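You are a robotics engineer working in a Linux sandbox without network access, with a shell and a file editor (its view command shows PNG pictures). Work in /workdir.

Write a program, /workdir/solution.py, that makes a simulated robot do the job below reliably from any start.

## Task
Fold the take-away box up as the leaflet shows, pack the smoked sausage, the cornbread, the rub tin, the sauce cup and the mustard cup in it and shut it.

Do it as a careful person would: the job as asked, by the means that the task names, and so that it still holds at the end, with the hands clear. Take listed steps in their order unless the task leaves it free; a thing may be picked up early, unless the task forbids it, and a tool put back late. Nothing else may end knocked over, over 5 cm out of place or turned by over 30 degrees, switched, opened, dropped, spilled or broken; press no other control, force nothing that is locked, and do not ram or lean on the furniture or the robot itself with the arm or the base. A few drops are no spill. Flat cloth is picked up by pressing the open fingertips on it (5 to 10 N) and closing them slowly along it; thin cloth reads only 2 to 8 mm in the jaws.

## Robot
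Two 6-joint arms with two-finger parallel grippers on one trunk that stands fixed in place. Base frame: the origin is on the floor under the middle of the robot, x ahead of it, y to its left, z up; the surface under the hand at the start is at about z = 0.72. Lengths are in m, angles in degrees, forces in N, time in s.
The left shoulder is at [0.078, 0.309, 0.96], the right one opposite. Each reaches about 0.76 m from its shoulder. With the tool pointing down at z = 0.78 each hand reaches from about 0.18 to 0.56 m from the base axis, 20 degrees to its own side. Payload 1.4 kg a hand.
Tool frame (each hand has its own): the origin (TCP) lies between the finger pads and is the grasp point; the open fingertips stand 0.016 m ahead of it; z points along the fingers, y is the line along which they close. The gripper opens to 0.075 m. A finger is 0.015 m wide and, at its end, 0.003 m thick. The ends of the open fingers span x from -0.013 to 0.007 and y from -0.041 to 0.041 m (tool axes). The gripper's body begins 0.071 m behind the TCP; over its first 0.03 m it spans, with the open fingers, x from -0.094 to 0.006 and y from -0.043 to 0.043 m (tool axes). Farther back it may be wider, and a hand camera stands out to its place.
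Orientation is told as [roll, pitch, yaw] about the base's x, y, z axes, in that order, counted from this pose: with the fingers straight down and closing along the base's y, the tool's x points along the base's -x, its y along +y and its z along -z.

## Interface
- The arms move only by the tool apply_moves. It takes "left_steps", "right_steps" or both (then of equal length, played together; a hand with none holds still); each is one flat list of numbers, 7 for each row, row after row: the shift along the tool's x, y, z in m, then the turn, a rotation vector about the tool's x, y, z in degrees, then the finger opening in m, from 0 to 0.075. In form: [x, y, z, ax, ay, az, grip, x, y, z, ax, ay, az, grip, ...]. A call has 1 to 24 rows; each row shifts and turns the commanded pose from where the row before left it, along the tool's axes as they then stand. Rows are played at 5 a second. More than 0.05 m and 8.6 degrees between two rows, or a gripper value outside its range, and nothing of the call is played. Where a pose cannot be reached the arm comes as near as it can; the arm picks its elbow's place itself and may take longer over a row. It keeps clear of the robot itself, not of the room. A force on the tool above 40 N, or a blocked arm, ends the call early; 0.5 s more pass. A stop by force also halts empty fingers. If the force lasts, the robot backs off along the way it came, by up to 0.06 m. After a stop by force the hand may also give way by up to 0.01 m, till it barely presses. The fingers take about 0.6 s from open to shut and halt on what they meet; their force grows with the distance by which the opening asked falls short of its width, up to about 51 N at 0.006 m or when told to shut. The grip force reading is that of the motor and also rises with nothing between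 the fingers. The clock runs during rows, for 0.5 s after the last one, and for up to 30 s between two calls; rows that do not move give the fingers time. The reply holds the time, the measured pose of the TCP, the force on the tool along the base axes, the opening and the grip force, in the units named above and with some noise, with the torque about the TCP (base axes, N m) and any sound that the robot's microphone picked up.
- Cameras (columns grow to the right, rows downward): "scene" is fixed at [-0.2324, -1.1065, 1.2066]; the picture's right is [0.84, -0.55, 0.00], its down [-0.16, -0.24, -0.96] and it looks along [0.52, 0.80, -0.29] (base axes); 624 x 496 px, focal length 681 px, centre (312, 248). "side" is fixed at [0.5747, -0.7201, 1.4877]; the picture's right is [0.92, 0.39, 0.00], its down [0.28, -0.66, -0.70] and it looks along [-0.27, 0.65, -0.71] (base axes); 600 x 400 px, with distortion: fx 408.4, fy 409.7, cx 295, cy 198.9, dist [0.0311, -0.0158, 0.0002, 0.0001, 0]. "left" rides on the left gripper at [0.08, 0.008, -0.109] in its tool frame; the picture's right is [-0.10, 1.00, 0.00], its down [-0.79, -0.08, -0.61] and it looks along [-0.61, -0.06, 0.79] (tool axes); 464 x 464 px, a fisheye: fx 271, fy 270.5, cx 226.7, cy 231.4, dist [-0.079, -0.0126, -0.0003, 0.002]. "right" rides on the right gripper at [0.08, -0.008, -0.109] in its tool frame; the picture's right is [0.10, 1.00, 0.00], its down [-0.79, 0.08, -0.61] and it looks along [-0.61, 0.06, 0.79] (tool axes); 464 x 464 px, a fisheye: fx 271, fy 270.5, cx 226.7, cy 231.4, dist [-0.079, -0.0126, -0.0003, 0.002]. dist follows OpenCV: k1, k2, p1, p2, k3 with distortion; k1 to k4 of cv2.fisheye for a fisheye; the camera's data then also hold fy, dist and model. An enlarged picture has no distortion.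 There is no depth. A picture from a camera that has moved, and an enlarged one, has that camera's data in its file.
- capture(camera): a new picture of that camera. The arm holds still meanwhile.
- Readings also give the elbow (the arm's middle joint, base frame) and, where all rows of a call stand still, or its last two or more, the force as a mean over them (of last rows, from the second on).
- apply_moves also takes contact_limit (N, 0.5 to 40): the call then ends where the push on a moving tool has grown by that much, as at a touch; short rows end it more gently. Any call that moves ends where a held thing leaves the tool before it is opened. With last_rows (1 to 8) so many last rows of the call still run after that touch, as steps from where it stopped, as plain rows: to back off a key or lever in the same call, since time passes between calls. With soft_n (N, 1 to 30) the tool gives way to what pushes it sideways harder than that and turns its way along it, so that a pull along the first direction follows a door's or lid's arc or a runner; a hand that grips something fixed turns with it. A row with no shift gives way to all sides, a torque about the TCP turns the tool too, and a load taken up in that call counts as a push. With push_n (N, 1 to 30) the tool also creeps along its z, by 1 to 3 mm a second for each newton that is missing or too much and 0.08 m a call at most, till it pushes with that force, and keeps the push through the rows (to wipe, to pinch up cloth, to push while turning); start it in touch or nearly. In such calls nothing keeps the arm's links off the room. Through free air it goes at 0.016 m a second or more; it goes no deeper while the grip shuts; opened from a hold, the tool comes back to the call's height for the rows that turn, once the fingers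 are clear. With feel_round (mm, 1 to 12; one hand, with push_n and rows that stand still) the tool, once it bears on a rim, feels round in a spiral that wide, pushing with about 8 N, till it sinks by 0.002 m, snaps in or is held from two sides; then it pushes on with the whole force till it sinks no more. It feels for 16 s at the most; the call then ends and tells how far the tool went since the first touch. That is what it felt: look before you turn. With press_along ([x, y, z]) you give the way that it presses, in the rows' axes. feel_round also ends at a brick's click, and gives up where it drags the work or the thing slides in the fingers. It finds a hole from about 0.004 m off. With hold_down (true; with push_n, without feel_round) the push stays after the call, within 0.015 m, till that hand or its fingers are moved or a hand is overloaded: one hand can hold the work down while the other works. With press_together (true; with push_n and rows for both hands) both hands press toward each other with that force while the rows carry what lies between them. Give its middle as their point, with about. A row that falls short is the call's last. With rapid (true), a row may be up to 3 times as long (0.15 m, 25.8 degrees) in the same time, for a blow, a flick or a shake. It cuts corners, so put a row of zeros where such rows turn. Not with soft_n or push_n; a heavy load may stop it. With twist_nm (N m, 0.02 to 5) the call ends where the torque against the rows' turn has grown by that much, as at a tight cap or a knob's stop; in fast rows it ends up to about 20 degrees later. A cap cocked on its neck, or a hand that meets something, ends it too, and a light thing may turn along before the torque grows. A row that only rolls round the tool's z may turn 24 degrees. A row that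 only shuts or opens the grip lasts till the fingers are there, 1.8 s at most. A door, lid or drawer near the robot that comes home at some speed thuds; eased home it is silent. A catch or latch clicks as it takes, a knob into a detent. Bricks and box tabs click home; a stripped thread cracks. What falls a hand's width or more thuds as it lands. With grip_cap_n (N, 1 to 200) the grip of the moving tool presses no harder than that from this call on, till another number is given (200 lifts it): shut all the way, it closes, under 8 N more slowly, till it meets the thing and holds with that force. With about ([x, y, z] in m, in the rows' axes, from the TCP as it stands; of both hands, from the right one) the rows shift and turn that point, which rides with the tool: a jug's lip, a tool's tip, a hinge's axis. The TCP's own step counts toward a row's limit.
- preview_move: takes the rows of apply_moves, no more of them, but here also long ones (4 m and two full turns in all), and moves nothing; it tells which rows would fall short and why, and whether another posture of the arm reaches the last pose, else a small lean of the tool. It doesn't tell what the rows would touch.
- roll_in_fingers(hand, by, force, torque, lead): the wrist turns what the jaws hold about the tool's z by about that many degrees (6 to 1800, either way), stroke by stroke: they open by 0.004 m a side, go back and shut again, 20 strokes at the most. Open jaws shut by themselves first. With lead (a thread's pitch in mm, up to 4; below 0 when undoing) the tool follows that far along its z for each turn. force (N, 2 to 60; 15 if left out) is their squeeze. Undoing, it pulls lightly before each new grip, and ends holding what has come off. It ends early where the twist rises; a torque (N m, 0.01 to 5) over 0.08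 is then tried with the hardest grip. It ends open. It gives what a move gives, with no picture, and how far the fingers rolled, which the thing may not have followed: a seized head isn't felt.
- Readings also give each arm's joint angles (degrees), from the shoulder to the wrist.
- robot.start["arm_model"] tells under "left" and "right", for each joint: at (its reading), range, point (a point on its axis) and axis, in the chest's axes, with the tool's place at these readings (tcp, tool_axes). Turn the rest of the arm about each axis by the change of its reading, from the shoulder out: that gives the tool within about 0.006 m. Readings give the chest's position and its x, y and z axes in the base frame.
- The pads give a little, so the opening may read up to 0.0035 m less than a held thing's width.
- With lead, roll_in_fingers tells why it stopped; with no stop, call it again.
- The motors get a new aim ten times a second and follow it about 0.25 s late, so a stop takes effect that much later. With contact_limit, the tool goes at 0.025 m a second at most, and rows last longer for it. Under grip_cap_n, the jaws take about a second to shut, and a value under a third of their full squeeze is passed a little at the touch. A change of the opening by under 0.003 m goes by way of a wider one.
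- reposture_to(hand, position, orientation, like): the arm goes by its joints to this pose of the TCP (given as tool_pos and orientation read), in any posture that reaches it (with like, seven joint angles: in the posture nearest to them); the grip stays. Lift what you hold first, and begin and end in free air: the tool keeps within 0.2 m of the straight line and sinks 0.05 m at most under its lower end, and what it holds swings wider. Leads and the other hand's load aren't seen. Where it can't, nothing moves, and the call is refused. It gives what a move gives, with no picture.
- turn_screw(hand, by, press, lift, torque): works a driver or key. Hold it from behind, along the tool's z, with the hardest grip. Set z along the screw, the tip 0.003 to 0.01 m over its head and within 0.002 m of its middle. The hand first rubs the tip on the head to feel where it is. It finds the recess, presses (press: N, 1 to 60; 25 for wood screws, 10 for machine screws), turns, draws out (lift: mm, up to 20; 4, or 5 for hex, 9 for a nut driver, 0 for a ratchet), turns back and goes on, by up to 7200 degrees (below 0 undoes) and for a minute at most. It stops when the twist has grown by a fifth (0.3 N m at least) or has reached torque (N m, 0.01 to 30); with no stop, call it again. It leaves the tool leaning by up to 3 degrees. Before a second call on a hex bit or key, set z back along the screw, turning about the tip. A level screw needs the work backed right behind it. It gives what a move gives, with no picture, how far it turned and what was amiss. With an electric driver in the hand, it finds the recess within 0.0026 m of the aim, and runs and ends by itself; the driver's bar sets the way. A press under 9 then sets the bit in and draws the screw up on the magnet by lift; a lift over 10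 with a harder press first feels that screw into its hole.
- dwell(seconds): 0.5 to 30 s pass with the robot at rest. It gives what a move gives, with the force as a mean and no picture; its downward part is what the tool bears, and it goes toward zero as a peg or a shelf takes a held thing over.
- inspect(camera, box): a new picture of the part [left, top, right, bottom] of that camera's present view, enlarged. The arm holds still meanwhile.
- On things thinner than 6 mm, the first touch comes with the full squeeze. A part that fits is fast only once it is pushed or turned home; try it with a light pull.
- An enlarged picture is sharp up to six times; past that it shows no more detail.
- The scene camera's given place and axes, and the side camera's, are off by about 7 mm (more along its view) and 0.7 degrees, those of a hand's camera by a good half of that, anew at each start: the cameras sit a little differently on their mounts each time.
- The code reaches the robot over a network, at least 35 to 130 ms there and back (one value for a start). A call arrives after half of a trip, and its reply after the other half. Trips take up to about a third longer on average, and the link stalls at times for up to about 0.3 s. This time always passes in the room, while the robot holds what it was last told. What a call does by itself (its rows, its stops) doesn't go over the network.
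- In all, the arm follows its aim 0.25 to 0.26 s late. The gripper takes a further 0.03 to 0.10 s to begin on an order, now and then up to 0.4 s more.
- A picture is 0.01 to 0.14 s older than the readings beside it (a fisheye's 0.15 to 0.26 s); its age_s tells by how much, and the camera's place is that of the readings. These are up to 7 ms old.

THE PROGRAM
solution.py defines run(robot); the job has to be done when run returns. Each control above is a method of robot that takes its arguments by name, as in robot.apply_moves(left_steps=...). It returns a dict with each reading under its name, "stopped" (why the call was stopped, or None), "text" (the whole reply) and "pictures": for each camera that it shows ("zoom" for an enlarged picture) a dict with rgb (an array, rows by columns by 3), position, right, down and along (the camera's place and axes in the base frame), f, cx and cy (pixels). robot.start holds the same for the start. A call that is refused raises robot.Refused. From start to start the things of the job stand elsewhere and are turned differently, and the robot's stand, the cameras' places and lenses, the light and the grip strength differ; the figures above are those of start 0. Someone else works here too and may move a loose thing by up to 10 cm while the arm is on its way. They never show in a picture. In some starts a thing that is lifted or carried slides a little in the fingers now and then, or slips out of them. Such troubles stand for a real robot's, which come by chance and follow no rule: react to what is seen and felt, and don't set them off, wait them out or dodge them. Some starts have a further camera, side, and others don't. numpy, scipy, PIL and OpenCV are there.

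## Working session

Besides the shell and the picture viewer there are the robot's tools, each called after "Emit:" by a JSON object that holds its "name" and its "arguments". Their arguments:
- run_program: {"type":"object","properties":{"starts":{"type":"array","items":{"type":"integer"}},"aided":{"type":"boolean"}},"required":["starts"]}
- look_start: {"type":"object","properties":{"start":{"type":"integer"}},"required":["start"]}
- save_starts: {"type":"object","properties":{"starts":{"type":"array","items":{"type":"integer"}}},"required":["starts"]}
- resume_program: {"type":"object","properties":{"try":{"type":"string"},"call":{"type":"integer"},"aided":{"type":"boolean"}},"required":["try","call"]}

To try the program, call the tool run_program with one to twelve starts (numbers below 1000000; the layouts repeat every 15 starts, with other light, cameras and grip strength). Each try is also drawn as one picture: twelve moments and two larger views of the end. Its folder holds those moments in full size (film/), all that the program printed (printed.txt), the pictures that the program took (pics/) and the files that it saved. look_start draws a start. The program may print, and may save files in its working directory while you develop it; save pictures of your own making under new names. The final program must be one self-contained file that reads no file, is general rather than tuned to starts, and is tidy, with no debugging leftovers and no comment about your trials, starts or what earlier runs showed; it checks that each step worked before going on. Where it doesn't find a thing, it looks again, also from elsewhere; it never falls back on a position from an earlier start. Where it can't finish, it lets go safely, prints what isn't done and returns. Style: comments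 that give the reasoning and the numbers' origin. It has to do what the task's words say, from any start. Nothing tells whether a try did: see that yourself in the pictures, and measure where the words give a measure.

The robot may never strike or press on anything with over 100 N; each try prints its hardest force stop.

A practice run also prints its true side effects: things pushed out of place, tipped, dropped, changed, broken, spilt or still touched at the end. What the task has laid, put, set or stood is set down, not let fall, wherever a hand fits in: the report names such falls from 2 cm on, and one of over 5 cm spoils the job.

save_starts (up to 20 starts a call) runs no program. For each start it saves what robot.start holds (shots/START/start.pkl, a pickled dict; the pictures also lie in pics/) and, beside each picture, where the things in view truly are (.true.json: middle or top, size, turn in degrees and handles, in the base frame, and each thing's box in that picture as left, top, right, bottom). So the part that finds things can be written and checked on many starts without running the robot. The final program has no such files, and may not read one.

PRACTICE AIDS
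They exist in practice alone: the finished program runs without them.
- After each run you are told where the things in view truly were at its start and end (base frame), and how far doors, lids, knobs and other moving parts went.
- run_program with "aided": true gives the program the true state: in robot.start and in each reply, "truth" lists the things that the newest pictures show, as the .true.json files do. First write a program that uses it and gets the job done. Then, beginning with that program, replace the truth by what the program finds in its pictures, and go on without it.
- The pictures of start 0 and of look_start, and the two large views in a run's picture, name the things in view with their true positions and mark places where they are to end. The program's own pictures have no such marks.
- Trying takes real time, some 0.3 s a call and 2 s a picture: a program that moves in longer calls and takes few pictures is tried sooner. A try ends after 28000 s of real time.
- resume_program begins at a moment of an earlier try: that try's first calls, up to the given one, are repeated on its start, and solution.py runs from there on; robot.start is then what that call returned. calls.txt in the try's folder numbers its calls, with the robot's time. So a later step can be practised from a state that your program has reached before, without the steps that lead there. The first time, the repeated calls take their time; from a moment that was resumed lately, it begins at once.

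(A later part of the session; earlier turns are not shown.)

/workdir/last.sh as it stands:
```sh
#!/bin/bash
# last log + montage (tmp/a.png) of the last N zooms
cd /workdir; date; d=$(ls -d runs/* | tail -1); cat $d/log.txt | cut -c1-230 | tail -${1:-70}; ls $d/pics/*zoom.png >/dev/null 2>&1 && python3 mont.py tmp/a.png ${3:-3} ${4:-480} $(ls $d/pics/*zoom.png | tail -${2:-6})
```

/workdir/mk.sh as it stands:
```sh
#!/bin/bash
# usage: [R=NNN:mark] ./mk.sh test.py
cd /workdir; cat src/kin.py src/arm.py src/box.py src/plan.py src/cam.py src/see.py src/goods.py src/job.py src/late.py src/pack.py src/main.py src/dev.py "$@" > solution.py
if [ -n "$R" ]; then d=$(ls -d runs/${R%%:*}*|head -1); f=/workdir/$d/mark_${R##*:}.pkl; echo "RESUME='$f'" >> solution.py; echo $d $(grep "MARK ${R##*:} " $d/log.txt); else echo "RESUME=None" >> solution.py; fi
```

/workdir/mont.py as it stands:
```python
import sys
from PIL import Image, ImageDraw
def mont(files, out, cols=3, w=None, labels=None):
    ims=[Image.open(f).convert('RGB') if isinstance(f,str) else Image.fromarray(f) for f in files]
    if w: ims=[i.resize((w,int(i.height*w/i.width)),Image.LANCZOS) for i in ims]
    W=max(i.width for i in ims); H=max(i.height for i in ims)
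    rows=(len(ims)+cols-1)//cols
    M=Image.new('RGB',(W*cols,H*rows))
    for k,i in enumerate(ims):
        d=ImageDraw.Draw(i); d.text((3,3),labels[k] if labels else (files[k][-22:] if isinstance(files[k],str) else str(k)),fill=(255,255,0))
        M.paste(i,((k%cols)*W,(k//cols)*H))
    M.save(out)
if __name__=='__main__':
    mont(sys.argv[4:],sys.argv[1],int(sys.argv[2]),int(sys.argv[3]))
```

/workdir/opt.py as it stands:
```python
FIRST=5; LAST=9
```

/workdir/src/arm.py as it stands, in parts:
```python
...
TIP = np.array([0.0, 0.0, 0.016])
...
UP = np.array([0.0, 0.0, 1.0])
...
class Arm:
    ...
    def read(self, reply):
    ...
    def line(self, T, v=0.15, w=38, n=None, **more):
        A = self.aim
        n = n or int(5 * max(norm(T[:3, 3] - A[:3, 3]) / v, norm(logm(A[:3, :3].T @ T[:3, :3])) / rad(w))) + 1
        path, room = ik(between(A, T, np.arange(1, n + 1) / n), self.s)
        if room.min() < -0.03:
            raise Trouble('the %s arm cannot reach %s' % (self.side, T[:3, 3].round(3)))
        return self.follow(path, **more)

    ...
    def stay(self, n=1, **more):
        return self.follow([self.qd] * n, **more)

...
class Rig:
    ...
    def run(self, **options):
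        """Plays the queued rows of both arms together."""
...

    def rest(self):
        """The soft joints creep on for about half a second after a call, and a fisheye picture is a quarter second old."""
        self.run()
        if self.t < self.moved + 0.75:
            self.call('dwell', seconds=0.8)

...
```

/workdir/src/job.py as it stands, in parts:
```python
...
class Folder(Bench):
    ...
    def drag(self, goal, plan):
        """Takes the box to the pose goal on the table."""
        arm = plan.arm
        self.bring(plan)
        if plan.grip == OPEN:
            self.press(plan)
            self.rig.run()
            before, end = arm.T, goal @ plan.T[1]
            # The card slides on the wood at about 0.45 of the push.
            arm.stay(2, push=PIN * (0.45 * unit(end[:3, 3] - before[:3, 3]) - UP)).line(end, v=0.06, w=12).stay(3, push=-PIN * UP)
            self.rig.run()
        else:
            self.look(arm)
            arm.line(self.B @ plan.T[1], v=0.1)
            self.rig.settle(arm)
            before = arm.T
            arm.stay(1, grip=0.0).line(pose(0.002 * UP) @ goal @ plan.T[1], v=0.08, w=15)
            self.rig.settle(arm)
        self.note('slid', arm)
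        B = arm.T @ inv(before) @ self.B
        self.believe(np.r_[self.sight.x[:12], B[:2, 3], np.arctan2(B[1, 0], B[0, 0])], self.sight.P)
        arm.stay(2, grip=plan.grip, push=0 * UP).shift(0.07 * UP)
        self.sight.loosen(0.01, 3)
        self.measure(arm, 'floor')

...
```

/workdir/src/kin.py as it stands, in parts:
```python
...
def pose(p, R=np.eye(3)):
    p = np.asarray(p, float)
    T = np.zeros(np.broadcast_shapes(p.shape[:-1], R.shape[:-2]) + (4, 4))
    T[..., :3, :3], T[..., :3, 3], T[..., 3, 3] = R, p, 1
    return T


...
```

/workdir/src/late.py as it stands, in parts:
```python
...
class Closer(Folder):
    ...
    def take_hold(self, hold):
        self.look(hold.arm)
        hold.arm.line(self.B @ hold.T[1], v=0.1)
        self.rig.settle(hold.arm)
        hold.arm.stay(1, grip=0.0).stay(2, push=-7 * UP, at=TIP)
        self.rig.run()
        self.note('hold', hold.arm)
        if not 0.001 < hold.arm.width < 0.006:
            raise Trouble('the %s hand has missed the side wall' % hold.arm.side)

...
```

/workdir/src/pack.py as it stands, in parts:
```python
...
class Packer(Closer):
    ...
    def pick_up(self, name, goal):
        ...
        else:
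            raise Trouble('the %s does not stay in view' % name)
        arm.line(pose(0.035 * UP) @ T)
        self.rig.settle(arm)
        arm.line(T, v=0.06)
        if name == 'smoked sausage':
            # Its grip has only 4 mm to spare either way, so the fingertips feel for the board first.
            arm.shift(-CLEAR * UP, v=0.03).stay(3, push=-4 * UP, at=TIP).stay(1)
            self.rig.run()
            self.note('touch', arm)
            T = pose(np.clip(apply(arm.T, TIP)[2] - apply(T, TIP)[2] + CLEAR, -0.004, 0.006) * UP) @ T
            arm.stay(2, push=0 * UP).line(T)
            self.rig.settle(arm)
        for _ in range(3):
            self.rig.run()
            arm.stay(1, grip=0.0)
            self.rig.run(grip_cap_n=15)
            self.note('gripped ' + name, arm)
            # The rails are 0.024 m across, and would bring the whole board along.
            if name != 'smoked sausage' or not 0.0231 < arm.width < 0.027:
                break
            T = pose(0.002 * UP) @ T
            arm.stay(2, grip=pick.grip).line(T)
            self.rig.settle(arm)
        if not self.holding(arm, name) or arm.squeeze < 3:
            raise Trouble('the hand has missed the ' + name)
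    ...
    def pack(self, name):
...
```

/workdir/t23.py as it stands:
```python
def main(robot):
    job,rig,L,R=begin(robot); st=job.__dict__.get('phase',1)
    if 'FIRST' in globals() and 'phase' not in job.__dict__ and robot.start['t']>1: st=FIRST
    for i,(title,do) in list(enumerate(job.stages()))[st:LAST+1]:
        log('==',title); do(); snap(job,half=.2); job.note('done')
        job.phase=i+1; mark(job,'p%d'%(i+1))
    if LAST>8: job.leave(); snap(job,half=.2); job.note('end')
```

```bash
cd /workdir && python - <<'E'
import re
def sub(f,a,b,n=1):
    s=open(f).read(); assert a in s,(f,a); open(f,'w').write(s.replace(a,b) if n==0 else s.replace(a,b,n))
sub('src/arm.py','''    def rest(self):''','''    def clamp(self, arm, cap=200):
        """Shuts the jaws where the hand stands, with at most that force, and waits till they have come to rest."""
        self.run()
        arm.grip = 0.0
        for _ in range(3):
            before = arm.width
            arm.rows += [(arm.qc, 0.0)] * 3
            self.run(grip_cap_n=cap)
            if arm.squeeze > min(0.6 * cap, 20) or abs(arm.width - before) < 0.001:
                break

    def rest(self):''')
sub('src/pack.py','''            self.rig.run()
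            arm.stay(1, grip=0.0)
            self.rig.run(grip_cap_n=15)
''','''            self.rig.clamp(arm, 15)
''')
sub('src/late.py','''        self.rig.run()
        arm.stay(1, grip=0.0).stay(1)
        self.rig.run(grip_cap_n=12)
''','''        self.rig.clamp(arm, 12)
''')
sub('src/late.py','''        hold.arm.stay(1, grip=0.0).stay(2, push=-7 * UP, at=TIP)
''','''        self.rig.clamp(hold.arm)
        hold.arm.stay(2, push=-7 * UP, at=TIP)
''')
sub('src/late.py','''        arm.stay(1, grip=0.0)
        self.rig.run()
        if not 0.001 < arm.width < 0.007''','''        self.rig.clamp(arm)
        if not 0.001 < arm.width < 0.007''')
sub('src/job.py','''            arm.stay(1, grip=0.0).line(pose(0.002 * UP) @ goal''','''            self.rig.clamp(arm)
            arm.line(pose(0.002 * UP) @ goal''')
E
R=077_start20:p8 ./mk.sh t23.py opt.py; sed -n 296,475p src/job.py
```

```text
runs/077_start20 MARK p8 680
        H, r = self.hinge(name), REACH[name.rstrip('+-')]
        # The inner fingertip's place and the jaws' opening: over the panel, down, rolled, and at the end of the fold.
        inside, widths = r + 0.007 - OPEN, np.array([OPEN, OPEN, 0.05, 0.015])
        ways, costs = [], []
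        for along in (0, -0.03, 0.03):
            bare = short(self.inland(apply(H, [inside + OPEN, along, 0])), 0.002, 0.012)
            spots = apply(H, [[inside, along, 0.07], [inside, along, 0], [inside, along, 0], [inside if name == 'inner' else -r, along, 0]])
            for lean in (0, -12, 12, -24, 24, -36, 36):
                for side in (1, -1):
                    R = H[:3, :3] @ RY([0, 0, -roll, -roll]) @ RX(lean) @ RZ(90 * side) @ DOWN
                    ways.append(tip_at(spots, R, TIP + np.outer(widths, [0, side / 2, 0])))
                    costs.append((lean / 30) ** 2 + abs(along) * 5 + bare)
        ways = np.array(ways)
        pushes = np.outer([0, 22, 20, 16], -UP)
        card = self.card([name, 'top', 'front'], **{side: min(self.angles[side], 88) for side in ('side+', 'side-')})
        return alone([p for arm in self.rig.arms for p in options(arm, ways, widths, np.array(costs), [card] * 4, self.fixed, 8, self.B, pushes)])

    def pinch_up(self, name, plan, roll=30):
        """Lifts a flat panel with one hand: one fingertip pins the card inside the crease, the other squeezes
        the panel's cut edge and takes it along as the hand rolls."""
        arm, side = plan.arm, 1 - 2 * (plan.index % 2)
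        H, T, inner = self.hinge(name), self.B @ plan.T[1], TIP + [0, side * OPEN / 2, 0]
        # A leaning fingertip lands on its corner, and the outer one has 3 mm farther to go than the inner.
        T = pose((0.0065 * abs(T[2, 0]) + 0.0015) * UP) @ T
        self.approach(arm, tip_at(apply(T, inner), rv(rad(2.3) * H[:3, 1]) @ T[:3, :3], inner))
        width = OPEN - 0.011
        pin = np.array([0, side * width / 2, 0])
        arm.stay(3, push=-5 * UP, at=TIP + 0.3 * pin).stay(1, grip=width)
        self.rig.run(grip_cap_n=8)
        self.note('closed', arm)
        # From here on the aim is where the hand has got to, so that only the planned push bears on the card.
        spot, R = apply(arm.T, TIP + pin), arm.T[:3, :3]
        rolls = np.r_[0, 1.5, 3, 4.5, np.arange(6, roll + 1, 3)]
        poses = tip_at(spot, rv(-np.outer(rad(rolls), H[:3, 1])) @ R, TIP + pin)
        pushes = [arm.most(ik(U, arm.s)[0], -26 * UP, TIP + pin) for U in poses]
        arm.line(poses[0], n=3, push=pushes[0], at=TIP + 0.75 * pin).stay(1, grip=REACH[name.rstrip('+-')] - 0.006)
        # The pin slides on the card at about 0.65 of its push, and the edge slides off the pad under 11 N or so.
        self.rig.run(grip_cap_n=float(np.clip(0.56 * norm(pushes[0]), 11, 14)))
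        self.note('shut P%.0f-%.0f lean%.0f' % (norm(pushes[0]), norm(pushes[-1]), np.degrees(np.arcsin(T[2, 0]))), arm)
        for a, U, push in zip(rolls[1:], poses[1:], pushes[1:]):
            arm.line(U, n=1, push=push, at=TIP + min(0.75 + a / 12, 1) * pin)
        self.rig.run()
        self.note('rolled', arm)
        if arm.squeeze > 3:
            self.rig.call('dwell', seconds=3)
            self.angles[name] = 17
        arm.grip = OPEN
        arm.stay(2, push=0 * UP).shift(0.015 * UP + 0.008 * H[:3, 0])
        self.rig.run(grip_cap_n=200)
        arm.line(self.B @ plan.T[0])
        self.measure(arm, name)

    def crimp(self, name, plan, end, roll=36):
        """Folds a panel whose edge is off the table farther, with one hand: the inner fingertip pins the card, the outer
        finger carries the edge up as the hand rolls, and once the edge can slide on it the jaws close over the panel."""
        arm, side, r, first = plan.arm, 1 - 2 * (plan.index % 2), REACH[name.rstrip('+-')], self.angles[name]
        H = self.hinge(name)
        level = inv(H) @ self.B @ plan.T[1]
        along = apply(level, TIP)[1]
        placed = min(OPEN - 0.007 - r * np.cos(rad(first)), r + 0.004)
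        d = placed - 0.005
        inner = lambda w: TIP + [0, side * w / 2, 0]
        height = lambda rho: CARD / 2 + 0.003 * np.sin(rad(max(rho, 0)))

        def width(bend, rho):
            """The opening at which the outer finger bears on the panel: with its face on the edge, later its tip on the face."""
            a, z, rho = rad(bend - rho), height(rho), rad(rho)
            if a < np.pi / 2:
                return r * np.cos(a) + CARD / 2 * np.sin(a) + d * np.cos(rho) - z * np.sin(rho)
            return (CARD / 2 + d * np.sin(a + rho) + z * np.cos(a + rho)) / np.sin(a)

        def at(w, rho, h=0.0, d=d):
            return H @ tip_at(np.array([-d, along, height(rho) + h]), RY(-rho) @ level[:3, :3], inner(w))

        rhos = np.r_[-1, 1, np.linspace(4, roll, 8)]
        bends = rhos + np.degrees(np.arcsin(np.minimum(np.sin(rad(first)) + (d * np.sin(rad(rhos)) - 0.002) / r, np.sin(rad(max(first, 65))))))
        widths = [width(*pair) for pair in zip(bends, rhos)]
        arm.line(at(OPEN, -1, max(r * np.sin(rad(first)), 0.012) + 0.008, placed), grip=OPEN).line(at(OPEN, -1, 0.012, placed))
        if first < 30:
            self.rig.settle(arm)
        arm.line(at(OPEN, -1, 0, placed), v=0.05, push=-2 * UP, at=inner(OPEN))
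        # The jaws close on the edge before the pin presses, for its friction would hold them open.
        arm.grip = widths[0] - 0.002
        pin = lambda w, rho: arm.most(ik(at(w, rho), arm.s)[0], -(21 if first < 45 else 15) * UP - H[:3, 0], inner(w))
        arm.line(at(arm.grip, -1, 0, placed), n=3).line(at(widths[0], -1), n=3, push=pin(widths[0], -1), at=inner(widths[0]))
        self.rig.run(grip_cap_n=12)
        self.note('pinned d%.0f w%.0f' % (d * 1e3, widths[0] * 1e3), arm)
        arm.grip = widths[-1] - 0.008
        for w, rho in zip(widths[1:], rhos[1:]):
            arm.line(at(w, rho), n=1, at=inner(w), push=pin(w, rho))
        self.rig.run()
        self.note('rolled to %.0f w%.0f' % (bends[-1], widths[-1] * 1e3), arm)
        if bends[-1] > roll + 54 and end > roll + 90:
            # As far as the edge stays clear of the inner finger and the outer tip keeps a lever of 15 mm.
            A = rad(np.arange(roll + 90, end + 1))
            clear = d + (r * np.sin(A) - height(roll)) * np.tan(rad(roll)) + r * np.cos(A) > 0.001
            top = np.degrees(A[clear & (d * np.sin(rad(roll)) / np.sin(A - rad(roll)) > 0.012)].max(initial=A[0]))
            last = width(top, roll)
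            for w in np.linspace(arm.grip, last, max(2, int((arm.grip - last) / 0.004) + 1))[1:]:
                arm.line(at(w, roll), n=1, grip=w, at=inner(w), push=-16 * UP)
            self.rig.run(grip_cap_n=16)
            self.note('closed to %.0f w%.0f' % (top, last * 1e3), arm)
            if top > end - 15:
                self.rig.call('dwell', seconds=5)
                self.note('held', arm)
        arm.line(at(OPEN, roll, 0.002), n=3, grip=OPEN, push=0 * UP).line(at(OPEN, roll / 2, 0.03)).line(at(OPEN, 0, 0.07))
        self.rig.run(grip_cap_n=200)
        self.angles[name] = first + 15
        self.measure(arm, name)

    def sweep(self, H, R, reach, angles, along=0.0, overlap=0.013, thick=0.004):
        """Tool poses (one row of them for each orientation R) at which the shut fingertips have pushed a panel of
        that reach round its crease H to these angles: the finger's flank leads the edge, later its tip the face."""
        local = H[:3, :3].T @ R
        upward = np.arctan2(-local[:, 2, 2], -local[:, 0, 2])[:, None]
        a = rad(angles)
        b = np.maximum(a, upward)
        ray = lambda a: np.stack([np.cos(a), 0 * a, np.sin(a)], -1)
        out = ray(b - np.pi / 2)
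        stand_off = CARD / 2 + np.abs(out @ local[..., :2]) @ [0.0065, thick]
        p = reach * ray(a) - overlap * ray(b) + stand_off[..., None] * out + [0, along, 0]
        T = tip_at(apply(H, p), R[:, None])
        T[..., 2, 3] += np.maximum(0, TABLE + 0.003 + np.abs(T[..., 2, :2]) @ [0.0065, 0.003] - apply(T, TIP)[..., 2])
        return T

    def approach(self, arm, T):
        """Comes down to a pose near the table, setting the joints right while the tips are still free."""
        arm.line(pose(0.015 * UP) @ T)
        self.rig.settle(arm)
        arm.line(T, v=0.04)

    def side_push(self, name, a, kept):
        """The push that bends a side wall to the angle a from the one it has kept. At first it points inward more than up,
        so that the edge doesn't slide off the finger; from 90 degrees on it is square to the wall."""
        need = CREASE * (a - max(kept, 0.5 * (a - 12))) / (REACH['side'] - 0.013 * (a > 90))
        up = rad(min(90 - a, np.interp(a, [20, 60, 90], [35, 25, 0])))
        return self.hinge(name)[:3, :3] @ [-np.cos(up), 0, np.sin(up)] * (1.5 + need / max(np.sin(rad(a) + up), 0.7))

    def plan_side(self, name, end=160):
        H, angles = self.hinge(name), np.linspace(max(self.angles[name], 12), end, 6)
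        local = H[:3, :3].T @ ATTITUDES
        # The flank that meets the edge mustn't overhang it: the fingers' backs slope by 14 degrees, their webs by 45.
        overhang = np.degrees(np.arctan2(local[:, 0, 2], -local[:, 2, 2])) + 14 * np.abs(local[:, 0, 1]) + 45 * np.maximum(local[:, 0, 0], 0)
        use = (overhang < 20) & (np.arange(len(overhang)) % (1 + 2 * self.rough) == 0)
        R, cost = ATTITUDES[use], (LEAN[use] / 40) ** 2 + np.maximum(overhang[use] + 5, 0) / 25
        card = [self.card(**{name: a}) for a in angles[[0, 0, *range(6)]]]
        spots = apply(inv(self.B) @ H, [(-d, y, 0) for d in (0.1, 0.14) for y in (-0.045, 0, 0.045)])[:, :2]
        pushes = [0 * UP] * 2 + [1.15 * self.side_push(name, a, 0) for a in angles]
        best = NOTHING
        for arm in self.rig.arms:
            strokes = []
            for along in (0, 0.035, -0.035):
                T = self.sweep(H, R, REACH['side'], angles, along)
                ready = pose(0.01 * H[:3, 0]) @ T[:, :1]
                T = np.concatenate([pose(0.075 * UP) @ ready, ready, T], 1)
                strokes += options(arm, T, 0.0, cost + abs(along) * 8, card, self.fixed, 2 if self.rough else 20, self.B, pushes)
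            if strokes and min(p.cost for p in strokes) < best[0]:
                best = min(best, self.with_hold(strokes, spots, card[-1] + card[0]), key=lambda b: b[0])
        return best

    def fold_side(self, name, stroke, hold, end=160):
        """Pushes a side wall, whose edge is off the table, far round its crease and holds it there while the crease sets."""
        arm = stroke.arm
        self.bring(hold, stroke)
        self.press(hold)
        self.look(arm)
        H, first, kept = self.hinge(name), self.angles[name], 0.61 * (end - 8)
        R, along = (self.B @ stroke.T[2])[:3, :3], apply(inv(H) @ self.B @ stroke.T[2], TIP)[1]
        at = lambda angles: self.sweep(H, R[None], REACH['side'], angles, along)[0]
        self.approach(arm, pose(0.01 * H[:3, 0]) @ at([first])[0])
        self.rig.run()
        self.note('ready', arm, hold.arm)
        self.check_pinned(hold.arm)
        pinned = apply(hold.arm.T, TIP)

        def push_to(angles, share=1.0):
            """Plays a part of the stroke, the pinning hand pushing against it, and tells the angle that the tip then stands for."""
            for a, T in zip(angles, at(angles)):
                push = share * self.side_push(name, a, first)
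                arm.line(T, n=1, push=arm.most(arm.qd, push, TIP))
```

Emit:
{"name": "resume_program", "arguments": {"try": "runs/077_start20", "call": 680, "aided": true}}

```text
start 20: the program ran to its end; ended at 1621 s after 211 calls; force stops 0; side effects: none; picture: runs/079_start20/film.png
truly, at the start (base frame, m): take-away box middle [0.45, -0.016, 0.721], turned -175.0 degrees; smoked sausage middle [0.361, 0.318, 0.739], turned 168.0 degrees; take-away box inside top [0.45, -0.018, 0.723], turned -175.0 degrees; cornbread middle [0.479, 0.293, 0.741], turned 78.0 degrees; rub tin middle [0.501, -0.447, 0.739], turned -97.0 degrees; sauce cup middle [0.332, -0.426, 0.742], turned -97.0 degrees; mustard cup middle [0.416, -0.437, 0.742], turned -97.0 degrees; take-away box right lid wing middle [0.352, -0.255, 0.721], turned to 0.0 degrees (shut 90.0, open 0.0); take-away box right back ear middle [0.332, -0.142, 0.721], turned to 0.0 degrees (shut 90.0, open 0.0); take-away box right front ear middle [0.313, 0.087, 0.721], turned to -0.0 degrees (shut 90.0, open 0.0); take-away box lid middle [0.469, -0.242, 0.721], turned to 0.0 degrees (shut 90.0, open 0.0); take-away box back wall middle [0.46, -0.132, 0.721], turned to -0.0 degrees (shut 90.0, open 0.0); take-away box right side middle [0.322, -0.027, 0.721], turned to 0.0 degrees (shut 90.0, open 0.0); take-away box lid flap middle [0.478, -0.347, 0.721], turned to 0.0 degrees (shut 90.0, open 0.0); take-away box front wall middle [0.44, 0.099, 0.721], turned to -0.0 degrees (shut 90.0, open 0.0); take-away box wall top middle [0.438, 0.129, 0.721], turned to -0.0 degrees (shut 90.0, open 0.0)
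truly, at the end (base frame, m): take-away box middle [0.498, 0.009, 0.721], turned -163.0 degrees; smoked sausage middle [0.525, -0.047, 0.734], turned -162.0 degrees; take-away box inside top [0.498, 0.008, 0.723], turned -163.0 degrees; cornbread middle [0.449, 0.035, 0.736], turned 26.0 degrees; rub tin middle [0.469, -0.023, 0.734], turned -89.0 degrees; sauce cup middle [0.522, 0.052, 0.737], turned -69.0 degrees; mustard cup middle [0.538, 0.001, 0.737], turned -99.0 degrees; serving board middle [0.414, 0.31, 0.725], turned 77.0 degrees; sauce board middle [0.416, -0.437, 0.724], turned -97.0 degrees; take-away box wall top middle [0.472, 0.091, 0.775], turned to 84.2 degrees (shut 90.0, open 0.0); take-away box front wall middle [0.471, 0.095, 0.748], turned to 89.5 degrees (shut 90.0, open 0.0); take-away box right back ear middle [0.454, -0.093, 0.747], turned to 91.5 degrees (shut 90.0, open 0.0); take-away box inner wall middle [0.473, 0.088, 0.749], turned to 95.0 degrees (shut 90.0, open 0.0); take-away box lid flap middle [0.475, 0.083, 0.754], turned to 88.0 degrees (shut 90.0, open 0.0); take-away box right lid wing middle [0.408, -0.022, 0.755], turned to 96.4 degrees (shut 90.0, open 0.0); take-away box right side middle [0.401, -0.021, 0.748], turned to 91.2 degrees (shut 90.0, open 0.0)
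truly, parts that move: take-away box right lid wing turns from 90 (shut) to 0 (open) degrees: 0 at the start, 0 to 96.5 on the way, 96.4 at the end; take-away box right back ear turns from 90 (shut) to 0 (open) degrees: 0 at the start, 0 to 91.5 on the way, 91.5 at the end; take-away box right front ear turns from 90 (shut) to 0 (open) degrees: -0 at the start, -0 to 89.6 on the way, 89.6 at the end; take-away box lid turns from 90 (shut) to 0 (open) degrees: 0 at the start, -0.9 to 91.7 on the way, 91.7 at the end; take-away box back wall turns from 90 (shut) to 0 (open) degrees: -0 at the start, -0 to 90.6 on the way, 90.6 at the end; take-away box right side turns from 90 (shut) to 0 (open) degrees: 0 at the start, 0 to 91.3 on the way, 91.2 at the end; take-away box lid flap turns from 90 (shut) to 0 (open) degrees: 0 at the start, 0 to 105.7 on the way, 88 at the end; take-away box front wall turns from 90 (shut) to 0 (open) degrees: -0 at the start, -0 to 90.5 on the way, 89.5 at the end
```

```bash
cd /workdir && ./last.sh 80 8 4 360
```

```text
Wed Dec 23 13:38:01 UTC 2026
== packing the goods
PLAN shut 1.0 ['r', 'l']
PACK smoked sausage 3.1 inf
694 t1324 touch l 66,-317,12/41,-363,12 e -0,-3,-0 F 2,0,10 w52 g0 |  
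697 t1329 gripped smoked sausage l 57,-328,17/47,-347,17 e -2,-0,0 F 1,-1,2 w22 g10 |  
705 t1340 down l -6,71,15/-6,49,15 e 0,-1,4 F -0,1,1 w22 g10 | back=31 
708 t1344 packed smoked sausage True [-15.  61.   2.] |  
PACK rub tin 0.4 inf
725 t1368 gripped rub tin r 146,462,14/125,419,14 e 1,0,-1 F 1,-0,4 w48 g12 |  
734 t1384 down r 46,42,10/29,-4,10 e 2,1,2 F 1,-0,4 w48 g14 |  
737 t1388 packed rub tin True [36. 21.  2.] |  
PACK mustard cup 1.8 inf
755 t1414 gripped mustard cup r 193,414,15/222,384,15 e -1,-2,-2 F 0,1,3 w42 g13 |  
764 t1429 down r -55,29,15/-28,-3,15 e -0,-1,4 F -1,0,1 w42 g13 |  
770 t1437 packed mustard cup True [-37.  22.   2.] |  
PACK cornbread 0.2 inf
791 t1467 gripped cornbread l -40,-258,15/-73,-296,15 e -1,2,-0 F -0,-1,3 w50 g14 |  
799 t1479 down l 64,-38,12/14,-38,13 e 1,0,3 F -0,-2,4 w49 g9 |  
802 t1483 packed cornbread True [ 39. -36.   2.] |  
PACK sauce cup 2.7 inf
820 t1510 gripped sauce cup r 272,379,15/301,348,15 e 1,-2,-3 F -0,-0,3 w42 g11 |  
828 t1522 down r -60,-36,13/-20,-50,13 e 0,-1,1 F 2,0,0 w42 g10 |  
831 t1525 packed sauce cup True [-38. -40.   2.] |  
835 t1529 done |  
MARK p9 835
== shutting the lid
PLAN shut 1.0 ['r', 'l']
843 t1549 felt l -1,-84,45 e -1,-0,0 F -2,0,3 w11 g14 |  
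848 t1557 pinned l 2,-80,57 e 2,0,-3 F 0,-1,17 w8 g0 | front=90 
853 t1565 115>112 r 0,43,172 e 0,3,-1 F -1,1,1 w0 g40 l 2,-79,57 e 2,0,-3 F 0,-1,16 w8 g0 | lid=24 
855 t1569 148>147 r 0,-13,125 e 0,-4,4 F 0,0,2 w0 g40 l 2,-79,57 e 2,0,-3 F -1,-1,17 w8 g0 | lid=59 
857 t1572 148>147 r 0,-14,124 e 0,-4,2 F -0,0,3 w0 g39 l 1,-77,57 e 1,1,-1 F 1,-3,13 w8 g0 | flap=102 
859 t1576 165>164 r 0,-23,89 e 0,1,-0 F 1,1,4 w0 g39 l 1,-79,57 e 1,-0,-1 F 0,-3,16 w8 g0 | flap=106 lid=81 front=90 back=87 
861 t1578 168>166 r 0,-23,86 e 0,2,2 F 1,2,8 w0 g39 l 2,-78,57 e 2,0,-1 F -0,-3,15 w7 g0 | lid=82 
863 t1579 168>166 r 1,-24,84 e 1,1,0 F 2,3,9 w0 g40 l 2,-79,56 e 2,-0,-2 F 0,-4,14 w7 g0 |  
865 t1580 168>167 r 1,-24,83 e 1,1,-0 F 1,3,11 w0 g40 l 2,-79,56 e 2,-0,-2 F 1,-3,14 w7 g0 |  
867 t1582 168>167 r 1,-24,83 e 1,1,-1 F 1,4,13 w0 g39 l 2,-79,56 e 2,-0,-2 F -1,-4,14 w7 g0 | top=82 inner=97 
869 t1583 168>168 r 2,-25,82 e 2,1,-2 F 1,4,14 w0 g39 l 2,-79,56 e 2,-0,-2 F 0,-4,14 w7 g0 | flap=105 top=83 inner=96 
871 t1585 168>168 r 2,-25,80 e 2,0,-3 F 1,4,16 w0 g39 l 2,-79,56 e 2,-0,-2 F -1,-3,14 w6 g0 | top=84 lid=83 inner=95 
874 t1590 180>180 r 12,-26,58 e 12,3,-2 F 3,2,7 w0 g39 l -4,-134,151 e -4,-5,1 F 0,1,-2 w8 g0 | lid=92 flap=88 back=91 | dB 6,0 0
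877 t1601 eased r -2,-29,153 e -2,-0,-6 F -0,-0,-2 w0 g39 |  
  look 881 l s-4 n28 0.45 [-10.  -2.   0.] [0.2 0.2 0.1]
881 t1608 lid look -4 0.45 [] |  
  look 884 l s16 n43 0.61 [-7.  2.  0.] [0.1 0.1 0.1]
884 t1612 lid look 16 0.61 [] |  
885 t1612 done |  
MARK p10 885
891 t1621 end |  
```

View /workdir/runs/079_start20/film.png

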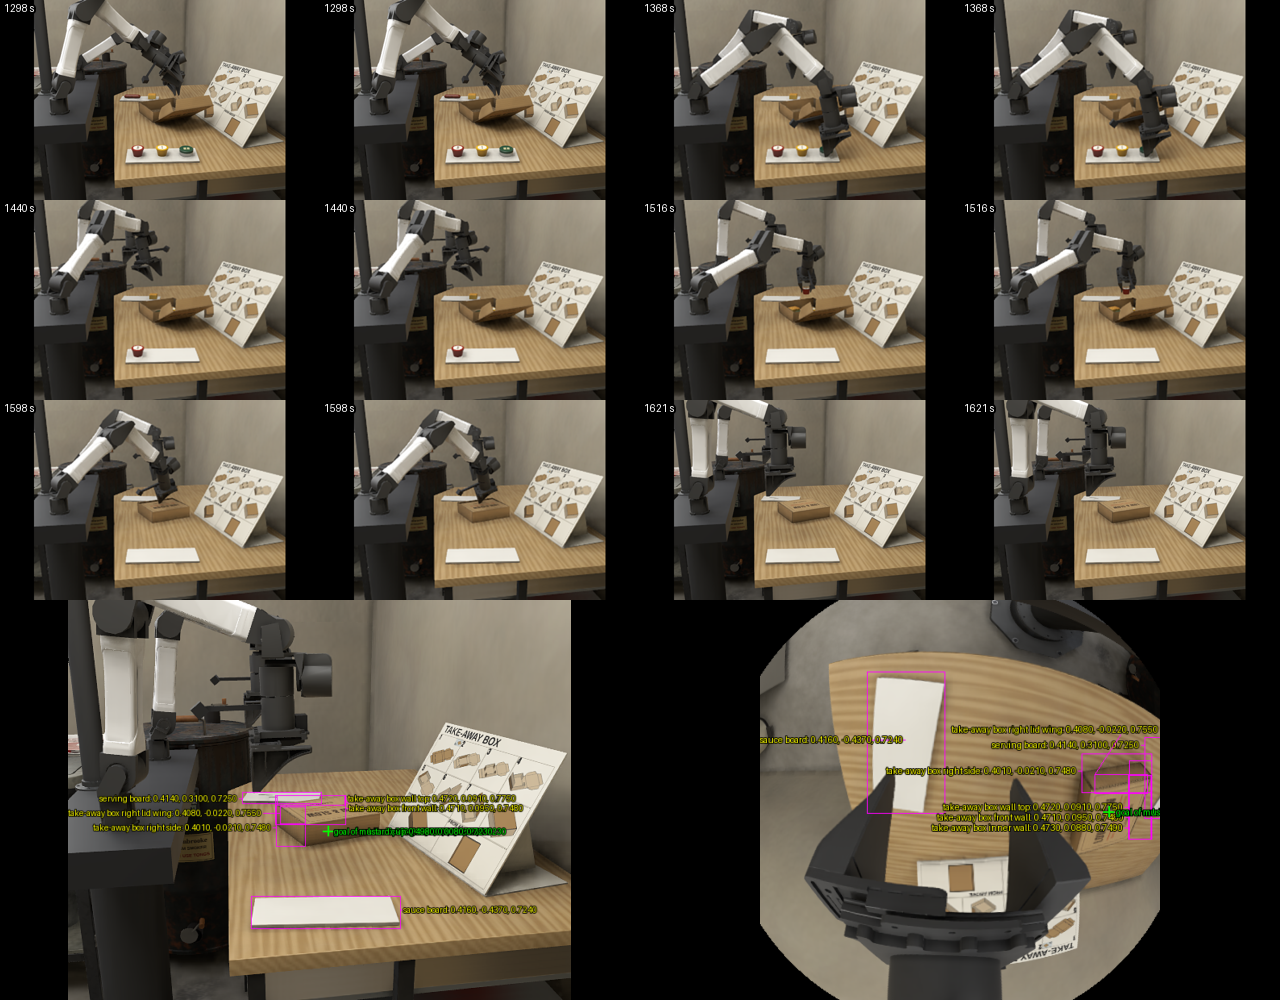

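```bash
cd /workdir && cp -r src /tmp/src_079 && grep -l "felt [0-9]* r " runs/*/log.txt | tr '\n' ' '; echo; for f in $(grep -l "felt [0-9]* r " runs/*/log.txt | tail -8); do echo "# $f"; grep -E "aim [0-9]+ felt|ready|measure side|TROUBLE|PLAN side" $f | cut -c1-170 | awk '/PLAN side/{on=1} /PLAN (front|back)/{on=0} on' | head -24; done
```

```text
runs/038_start20/log.txt runs/038_start22/log.txt runs/040_start20/log.txt runs/052_start20/log.txt runs/052_start21/log.txt runs/052_start22/log.txt runs/052_start23/log.txt 
# runs/038_start20/log.txt
# runs/038_start22/log.txt
# runs/040_start20/log.txt
# runs/052_start20/log.txt
PLAN side+ 3.4 ['r']
PLAN side+ 3.3 ['r']
PLAN side+ 3.1 ['r']
42 t134 measure side+ |  
52 t152 measure side+ | side+=14 
PLAN side+ 2.0 ['r', 'l']
59 t166 measure side+ |  
63 t170 ready r 170,38,5 e 3,3,-1 F 1,3,10 w0 g39 l 3,-53,4/-62,-17,4 e 7,8,1 F 0,-0,16 w75 g0 |  
64 t174 aim 160 felt 155 r 53 slid 15 r 68,35,29 e 2,-0,10 F 9,4,21 w0 g39 | side+=146 backE+=-21 frontE+=-21 | dB -2,-1 0
65 t176 aim 161 felt 165 r 54 slid 15 r 63,34,20 e -2,-1,2 F 5,1,14 w0 g40 | side+=160 backE+=-74 frontE+=-74 
66 t179 aim 157 felt 163 r 55 slid 15 r 62,35,23 e -4,-0,2 F 1,0,8 w0 g39 | side+=159 backE+=-73 frontE+=-73 
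67 t181 aim 153 felt 163 r 56 slid 15 r 62,34,23 e -6,-1,-0 F -1,-2,6 w0 g39 | side+=158 backE+=-70 frontE+=-70 
68 t183 aim 149 felt 163 r 56 slid 16 r 63,35,23 e -6,-0,-3 F 1,-1,3 w0 g40 | side+=157 backE+=-67 frontE+=-67 
TROUBLE the side+ does not follow the finger
PLAN side- inf ['l']
PLAN side- 0.8 ['r']
99 t260 measure side- |  
PLAN side- 0.7 ['r', 'l']
106 t271 measure side- |  
110 t276 ready r -170,33,10 e -1,-2,6 F -1,0,1 w0 g40 l 13,-19,1/66,-72,1 e 0,-0,-2 F -1,1,18 w75 g0 |  
111 t280 aim 160 felt 151 r 37 slid 2 r -72,46,23 e -7,11,4 F -8,2,19 w0 g39 | side-=145 backE-=-20 frontE-=-20 
112 t282 aim 166 felt 165 r 36 slid 1 r -69,47,13 e -5,12,-1 F -7,2,17 w0 g40 | backE-=-73 side-=160 frontE-=-73 
113 t284 aim 162 felt 161 r 35 slid 1 r -70,46,16 e -5,11,-1 F -5,1,10 w0 g39 | backE-=-75 frontE-=-75 
114 t286 aim 158 felt 160 r 36 slid 2 r -70,46,17 e -4,11,-3 F -4,1,7 w0 g39 | backE-=-73 side-=159 frontE-=-73 
# runs/052_start21/log.txt
PLAN side+ 2.6 ['l']
24 t47 measure side+ | side+=11 
34 t66 measure side+ | side+=21 
PLAN side+ 3.0 ['r', 'l']
PLAN side+ 5.6 ['r', 'l']
PLAN side- 8.8 ['l']
TROUBLE a move fell short: stopped in row 4 (left hand): the force on the tool passed its limit at 40 N (the readings are from after the stop); the commanded pose is now 
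PLAN side- 8.9 ['l']
PLAN side- 11.1 ['l']
PLAN side- 2.7 ['l']
94 t288 measure side- |  
104 t308 measure side- | side-=18 | dB 3,1 1
PLAN side- 1.5 ['l', 'r']
111 t324 measure side- |  
115 t329 ready l -168,-35,9 e -1,0,3 F 4,-1,0 w0 g42 r 66,72,3/13,20,3 e 1,1,-0 F -4,2,18 w75 g0 |  
116 t332 aim 160 felt 118 r 10 slid 0 l -98,-31,11 e -33,4,-8 F -8,-1,7 w0 g42 | side-=111 
TROUBLE the side- does not follow the finger
PLAN side- 1.9 ['l', 'r']
129 t350 measure side- |  
133 t355 ready l -144,-33,34 e 1,2,1 F -1,-0,1 w0 g42 r 76,58,2/4,38,1 e 3,3,-1 F -1,3,18 w75 g0 |  
134 t358 aim 160 felt 152 r 45 slid 2 l -65,-43,26 e -0,-8,8 F -8,-2,19 w0 g42 | side-=147 frontE-=-25 backE-=-25 
135 t360 aim 164 felt 164 r 44 slid 2 l -62,-41,16 e 2,-6,2 F -6,-3,16 w0 g43 | side-=161 frontE-=-77 backE-=-77 
136 t362 aim 160 felt 162 r 44 slid 2 l -62,-42,18 e 2,-7,0 F -4,-2,8 w0 g42 |  
137 t365 aim 156 felt 161 r 43 slid 1 l -62,-42,18 e 4,-7,-2 F -4,-1,7 w0 g42 | side-=160 frontE-=-75 backE-=-75 
# runs/052_start22/log.txt
PLAN side+ 2.7 ['l']
24 t47 measure side+ | side+=14 
PLAN side+ 2.8 ['r', 'l']
31 t62 measure side+ |  
35 t67 ready r 172,39,6 e 3,4,-0 F 0,3,14 w0 g44 l -1,-54,7/-67,-19,6 e 4,4,4 F 1,-0,16 w75 g0 |  
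36 t71 aim 160 felt 167 r 17 slid 11 r 96,41,8 e 30,6,-13 F 6,-0,7 w0 g44 | side+=113 | dB -2,1 1
TROUBLE the side+ does not follow the finger
PLAN side+ 1.1 ['l', 'r']
49 t95 measure side+ |  
53 t99 ready l 133,-3,36 e 1,-3,-1 F 1,0,1 w0 g43 r 1,55,3/-72,37,2 e 1,2,-0 F -3,0,16 w75 g0 |  
54 t102 aim 160 felt 147 r 45 slid 1 l 67,2,28 e 2,2,11 F 8,-2,18 w0 g44 | side+=145 backE+=-20 frontE+=-20 
55 t104 aim 169 felt 161 r 44 slid 1 l 62,1,18 e -1,1,7 F 5,-0,17 w0 g44 | side+=160 backE+=-75 frontE+=-76 
56 t107 aim 165 felt 159 r 45 slid 1 l 61,2,19 e -2,2,6 F 2,3,10 w0 g44 |  
57 t109 aim 163 felt 159 r 45 slid 1 l 61,2,20 e -2,2,5 F 1,2,9 w0 g44 |  
58 t111 aim 161 felt 159 r 45 slid 1 l 61,2,20 e -3,2,4 F 2,3,9 w0 g44 | side+=159 
62 t116 measure side+ | side+=94 frontE+=-42 backE+=-41 
63 t116 measure side+ |  
PLAN side- inf ['l']
PLAN side- 1.4 ['r']
87 t191 measure side- |  
PLAN side- 1.4 ['r', 'l']
94 t204 measure side- |  
98 t209 ready r -168,35,7 e 1,0,2 F 3,1,1 w0 g41 l 22,-7,4/59,-72,4 e 2,6,1 F -3,-1,19 w75 g0 |  
99 t213 aim 160 felt 180 r 6 slid 5 r -91,40,1 e -26,5,-18 F -8,1,5 w0 g41 | side-=87 | dB 15,4 -6
# runs/052_start23/log.txt
PLAN side+ 28.2 ['l']
PLAN side+ 28.7 ['l']
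PLAN side+ 24.4 ['l']
41 t131 measure side+ |  
51 t151 measure side+ |  
61 t171 measure side+ | side+=11 
PLAN side+ 1.0 ['r', 'l']
68 t189 measure side+ |  
72 t194 ready r 167,2,5 e 3,2,1 F -0,-1,1 w0 g44 l -70,-38,1/2,-57,1 e 4,-6,-2 F 1,-3,19 w75 g0 |  
73 t198 aim 160 felt 146 r 1 slid 2 r 98,11,2 e 34,11,-15 F 12,2,16 w0 g44 | side+=89 | dB -6,2 1
TROUBLE the side+ does not follow the finger
PLAN side+ 0.8 ['r', 'l']
86 t215 measure side+ |  
90 t220 ready r 153,1,28 e 2,1,0 F 0,-1,2 w0 g44 l -73,-49,0/2,-48,1 e 1,-4,-3 F -2,-2,19 w75 g0 |  
91 t224 aim 160 felt 180 r 38 slid 1 r 64,7,4 e -0,7,-13 F 5,2,8 w0 g44 | side+=53 
92 t226 aim 156 felt 180 r 41 slid 3 r 64,7,5 e -3,7,-16 F -1,-2,3 w0 g44 |  
93 t228 aim 152 felt 180 r 41 slid 3 r 64,8,4 e -4,8,-19 F -2,-1,1 w0 g43 |  
94 t230 aim 148 felt 179 r 40 slid 3 r 64,9,5 e -6,9,-21 F -2,-2,1 w0 g44 |  
95 t233 aim 144 felt 179 r 39 slid 3 r 65,10,5 e -7,10,-23 F -2,-3,-2 w0 g43 |  
TROUBLE a move fell short: right hand out of reach, approached as far as the arm can: row 8 (row 8: the arm would meet the other arm; short by 0.021 m and 0.0 degrees)
PLAN side+ 0.7 ['r', 'l']
109 t250 measure side+ |  
112 t254 ready r 153,0,30 e 2,0,2 F 1,-0,1 w0 g44 l -74,-47,1/1,-47,1 e 1,-3,-2 F 1,-3,19 w75 g0 |  
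113 t258 aim 160 felt 180 r 42 slid 3 r 63,6,4 e -2,6,-14 F 4,2,7 w0 g44 | side+=53 
```

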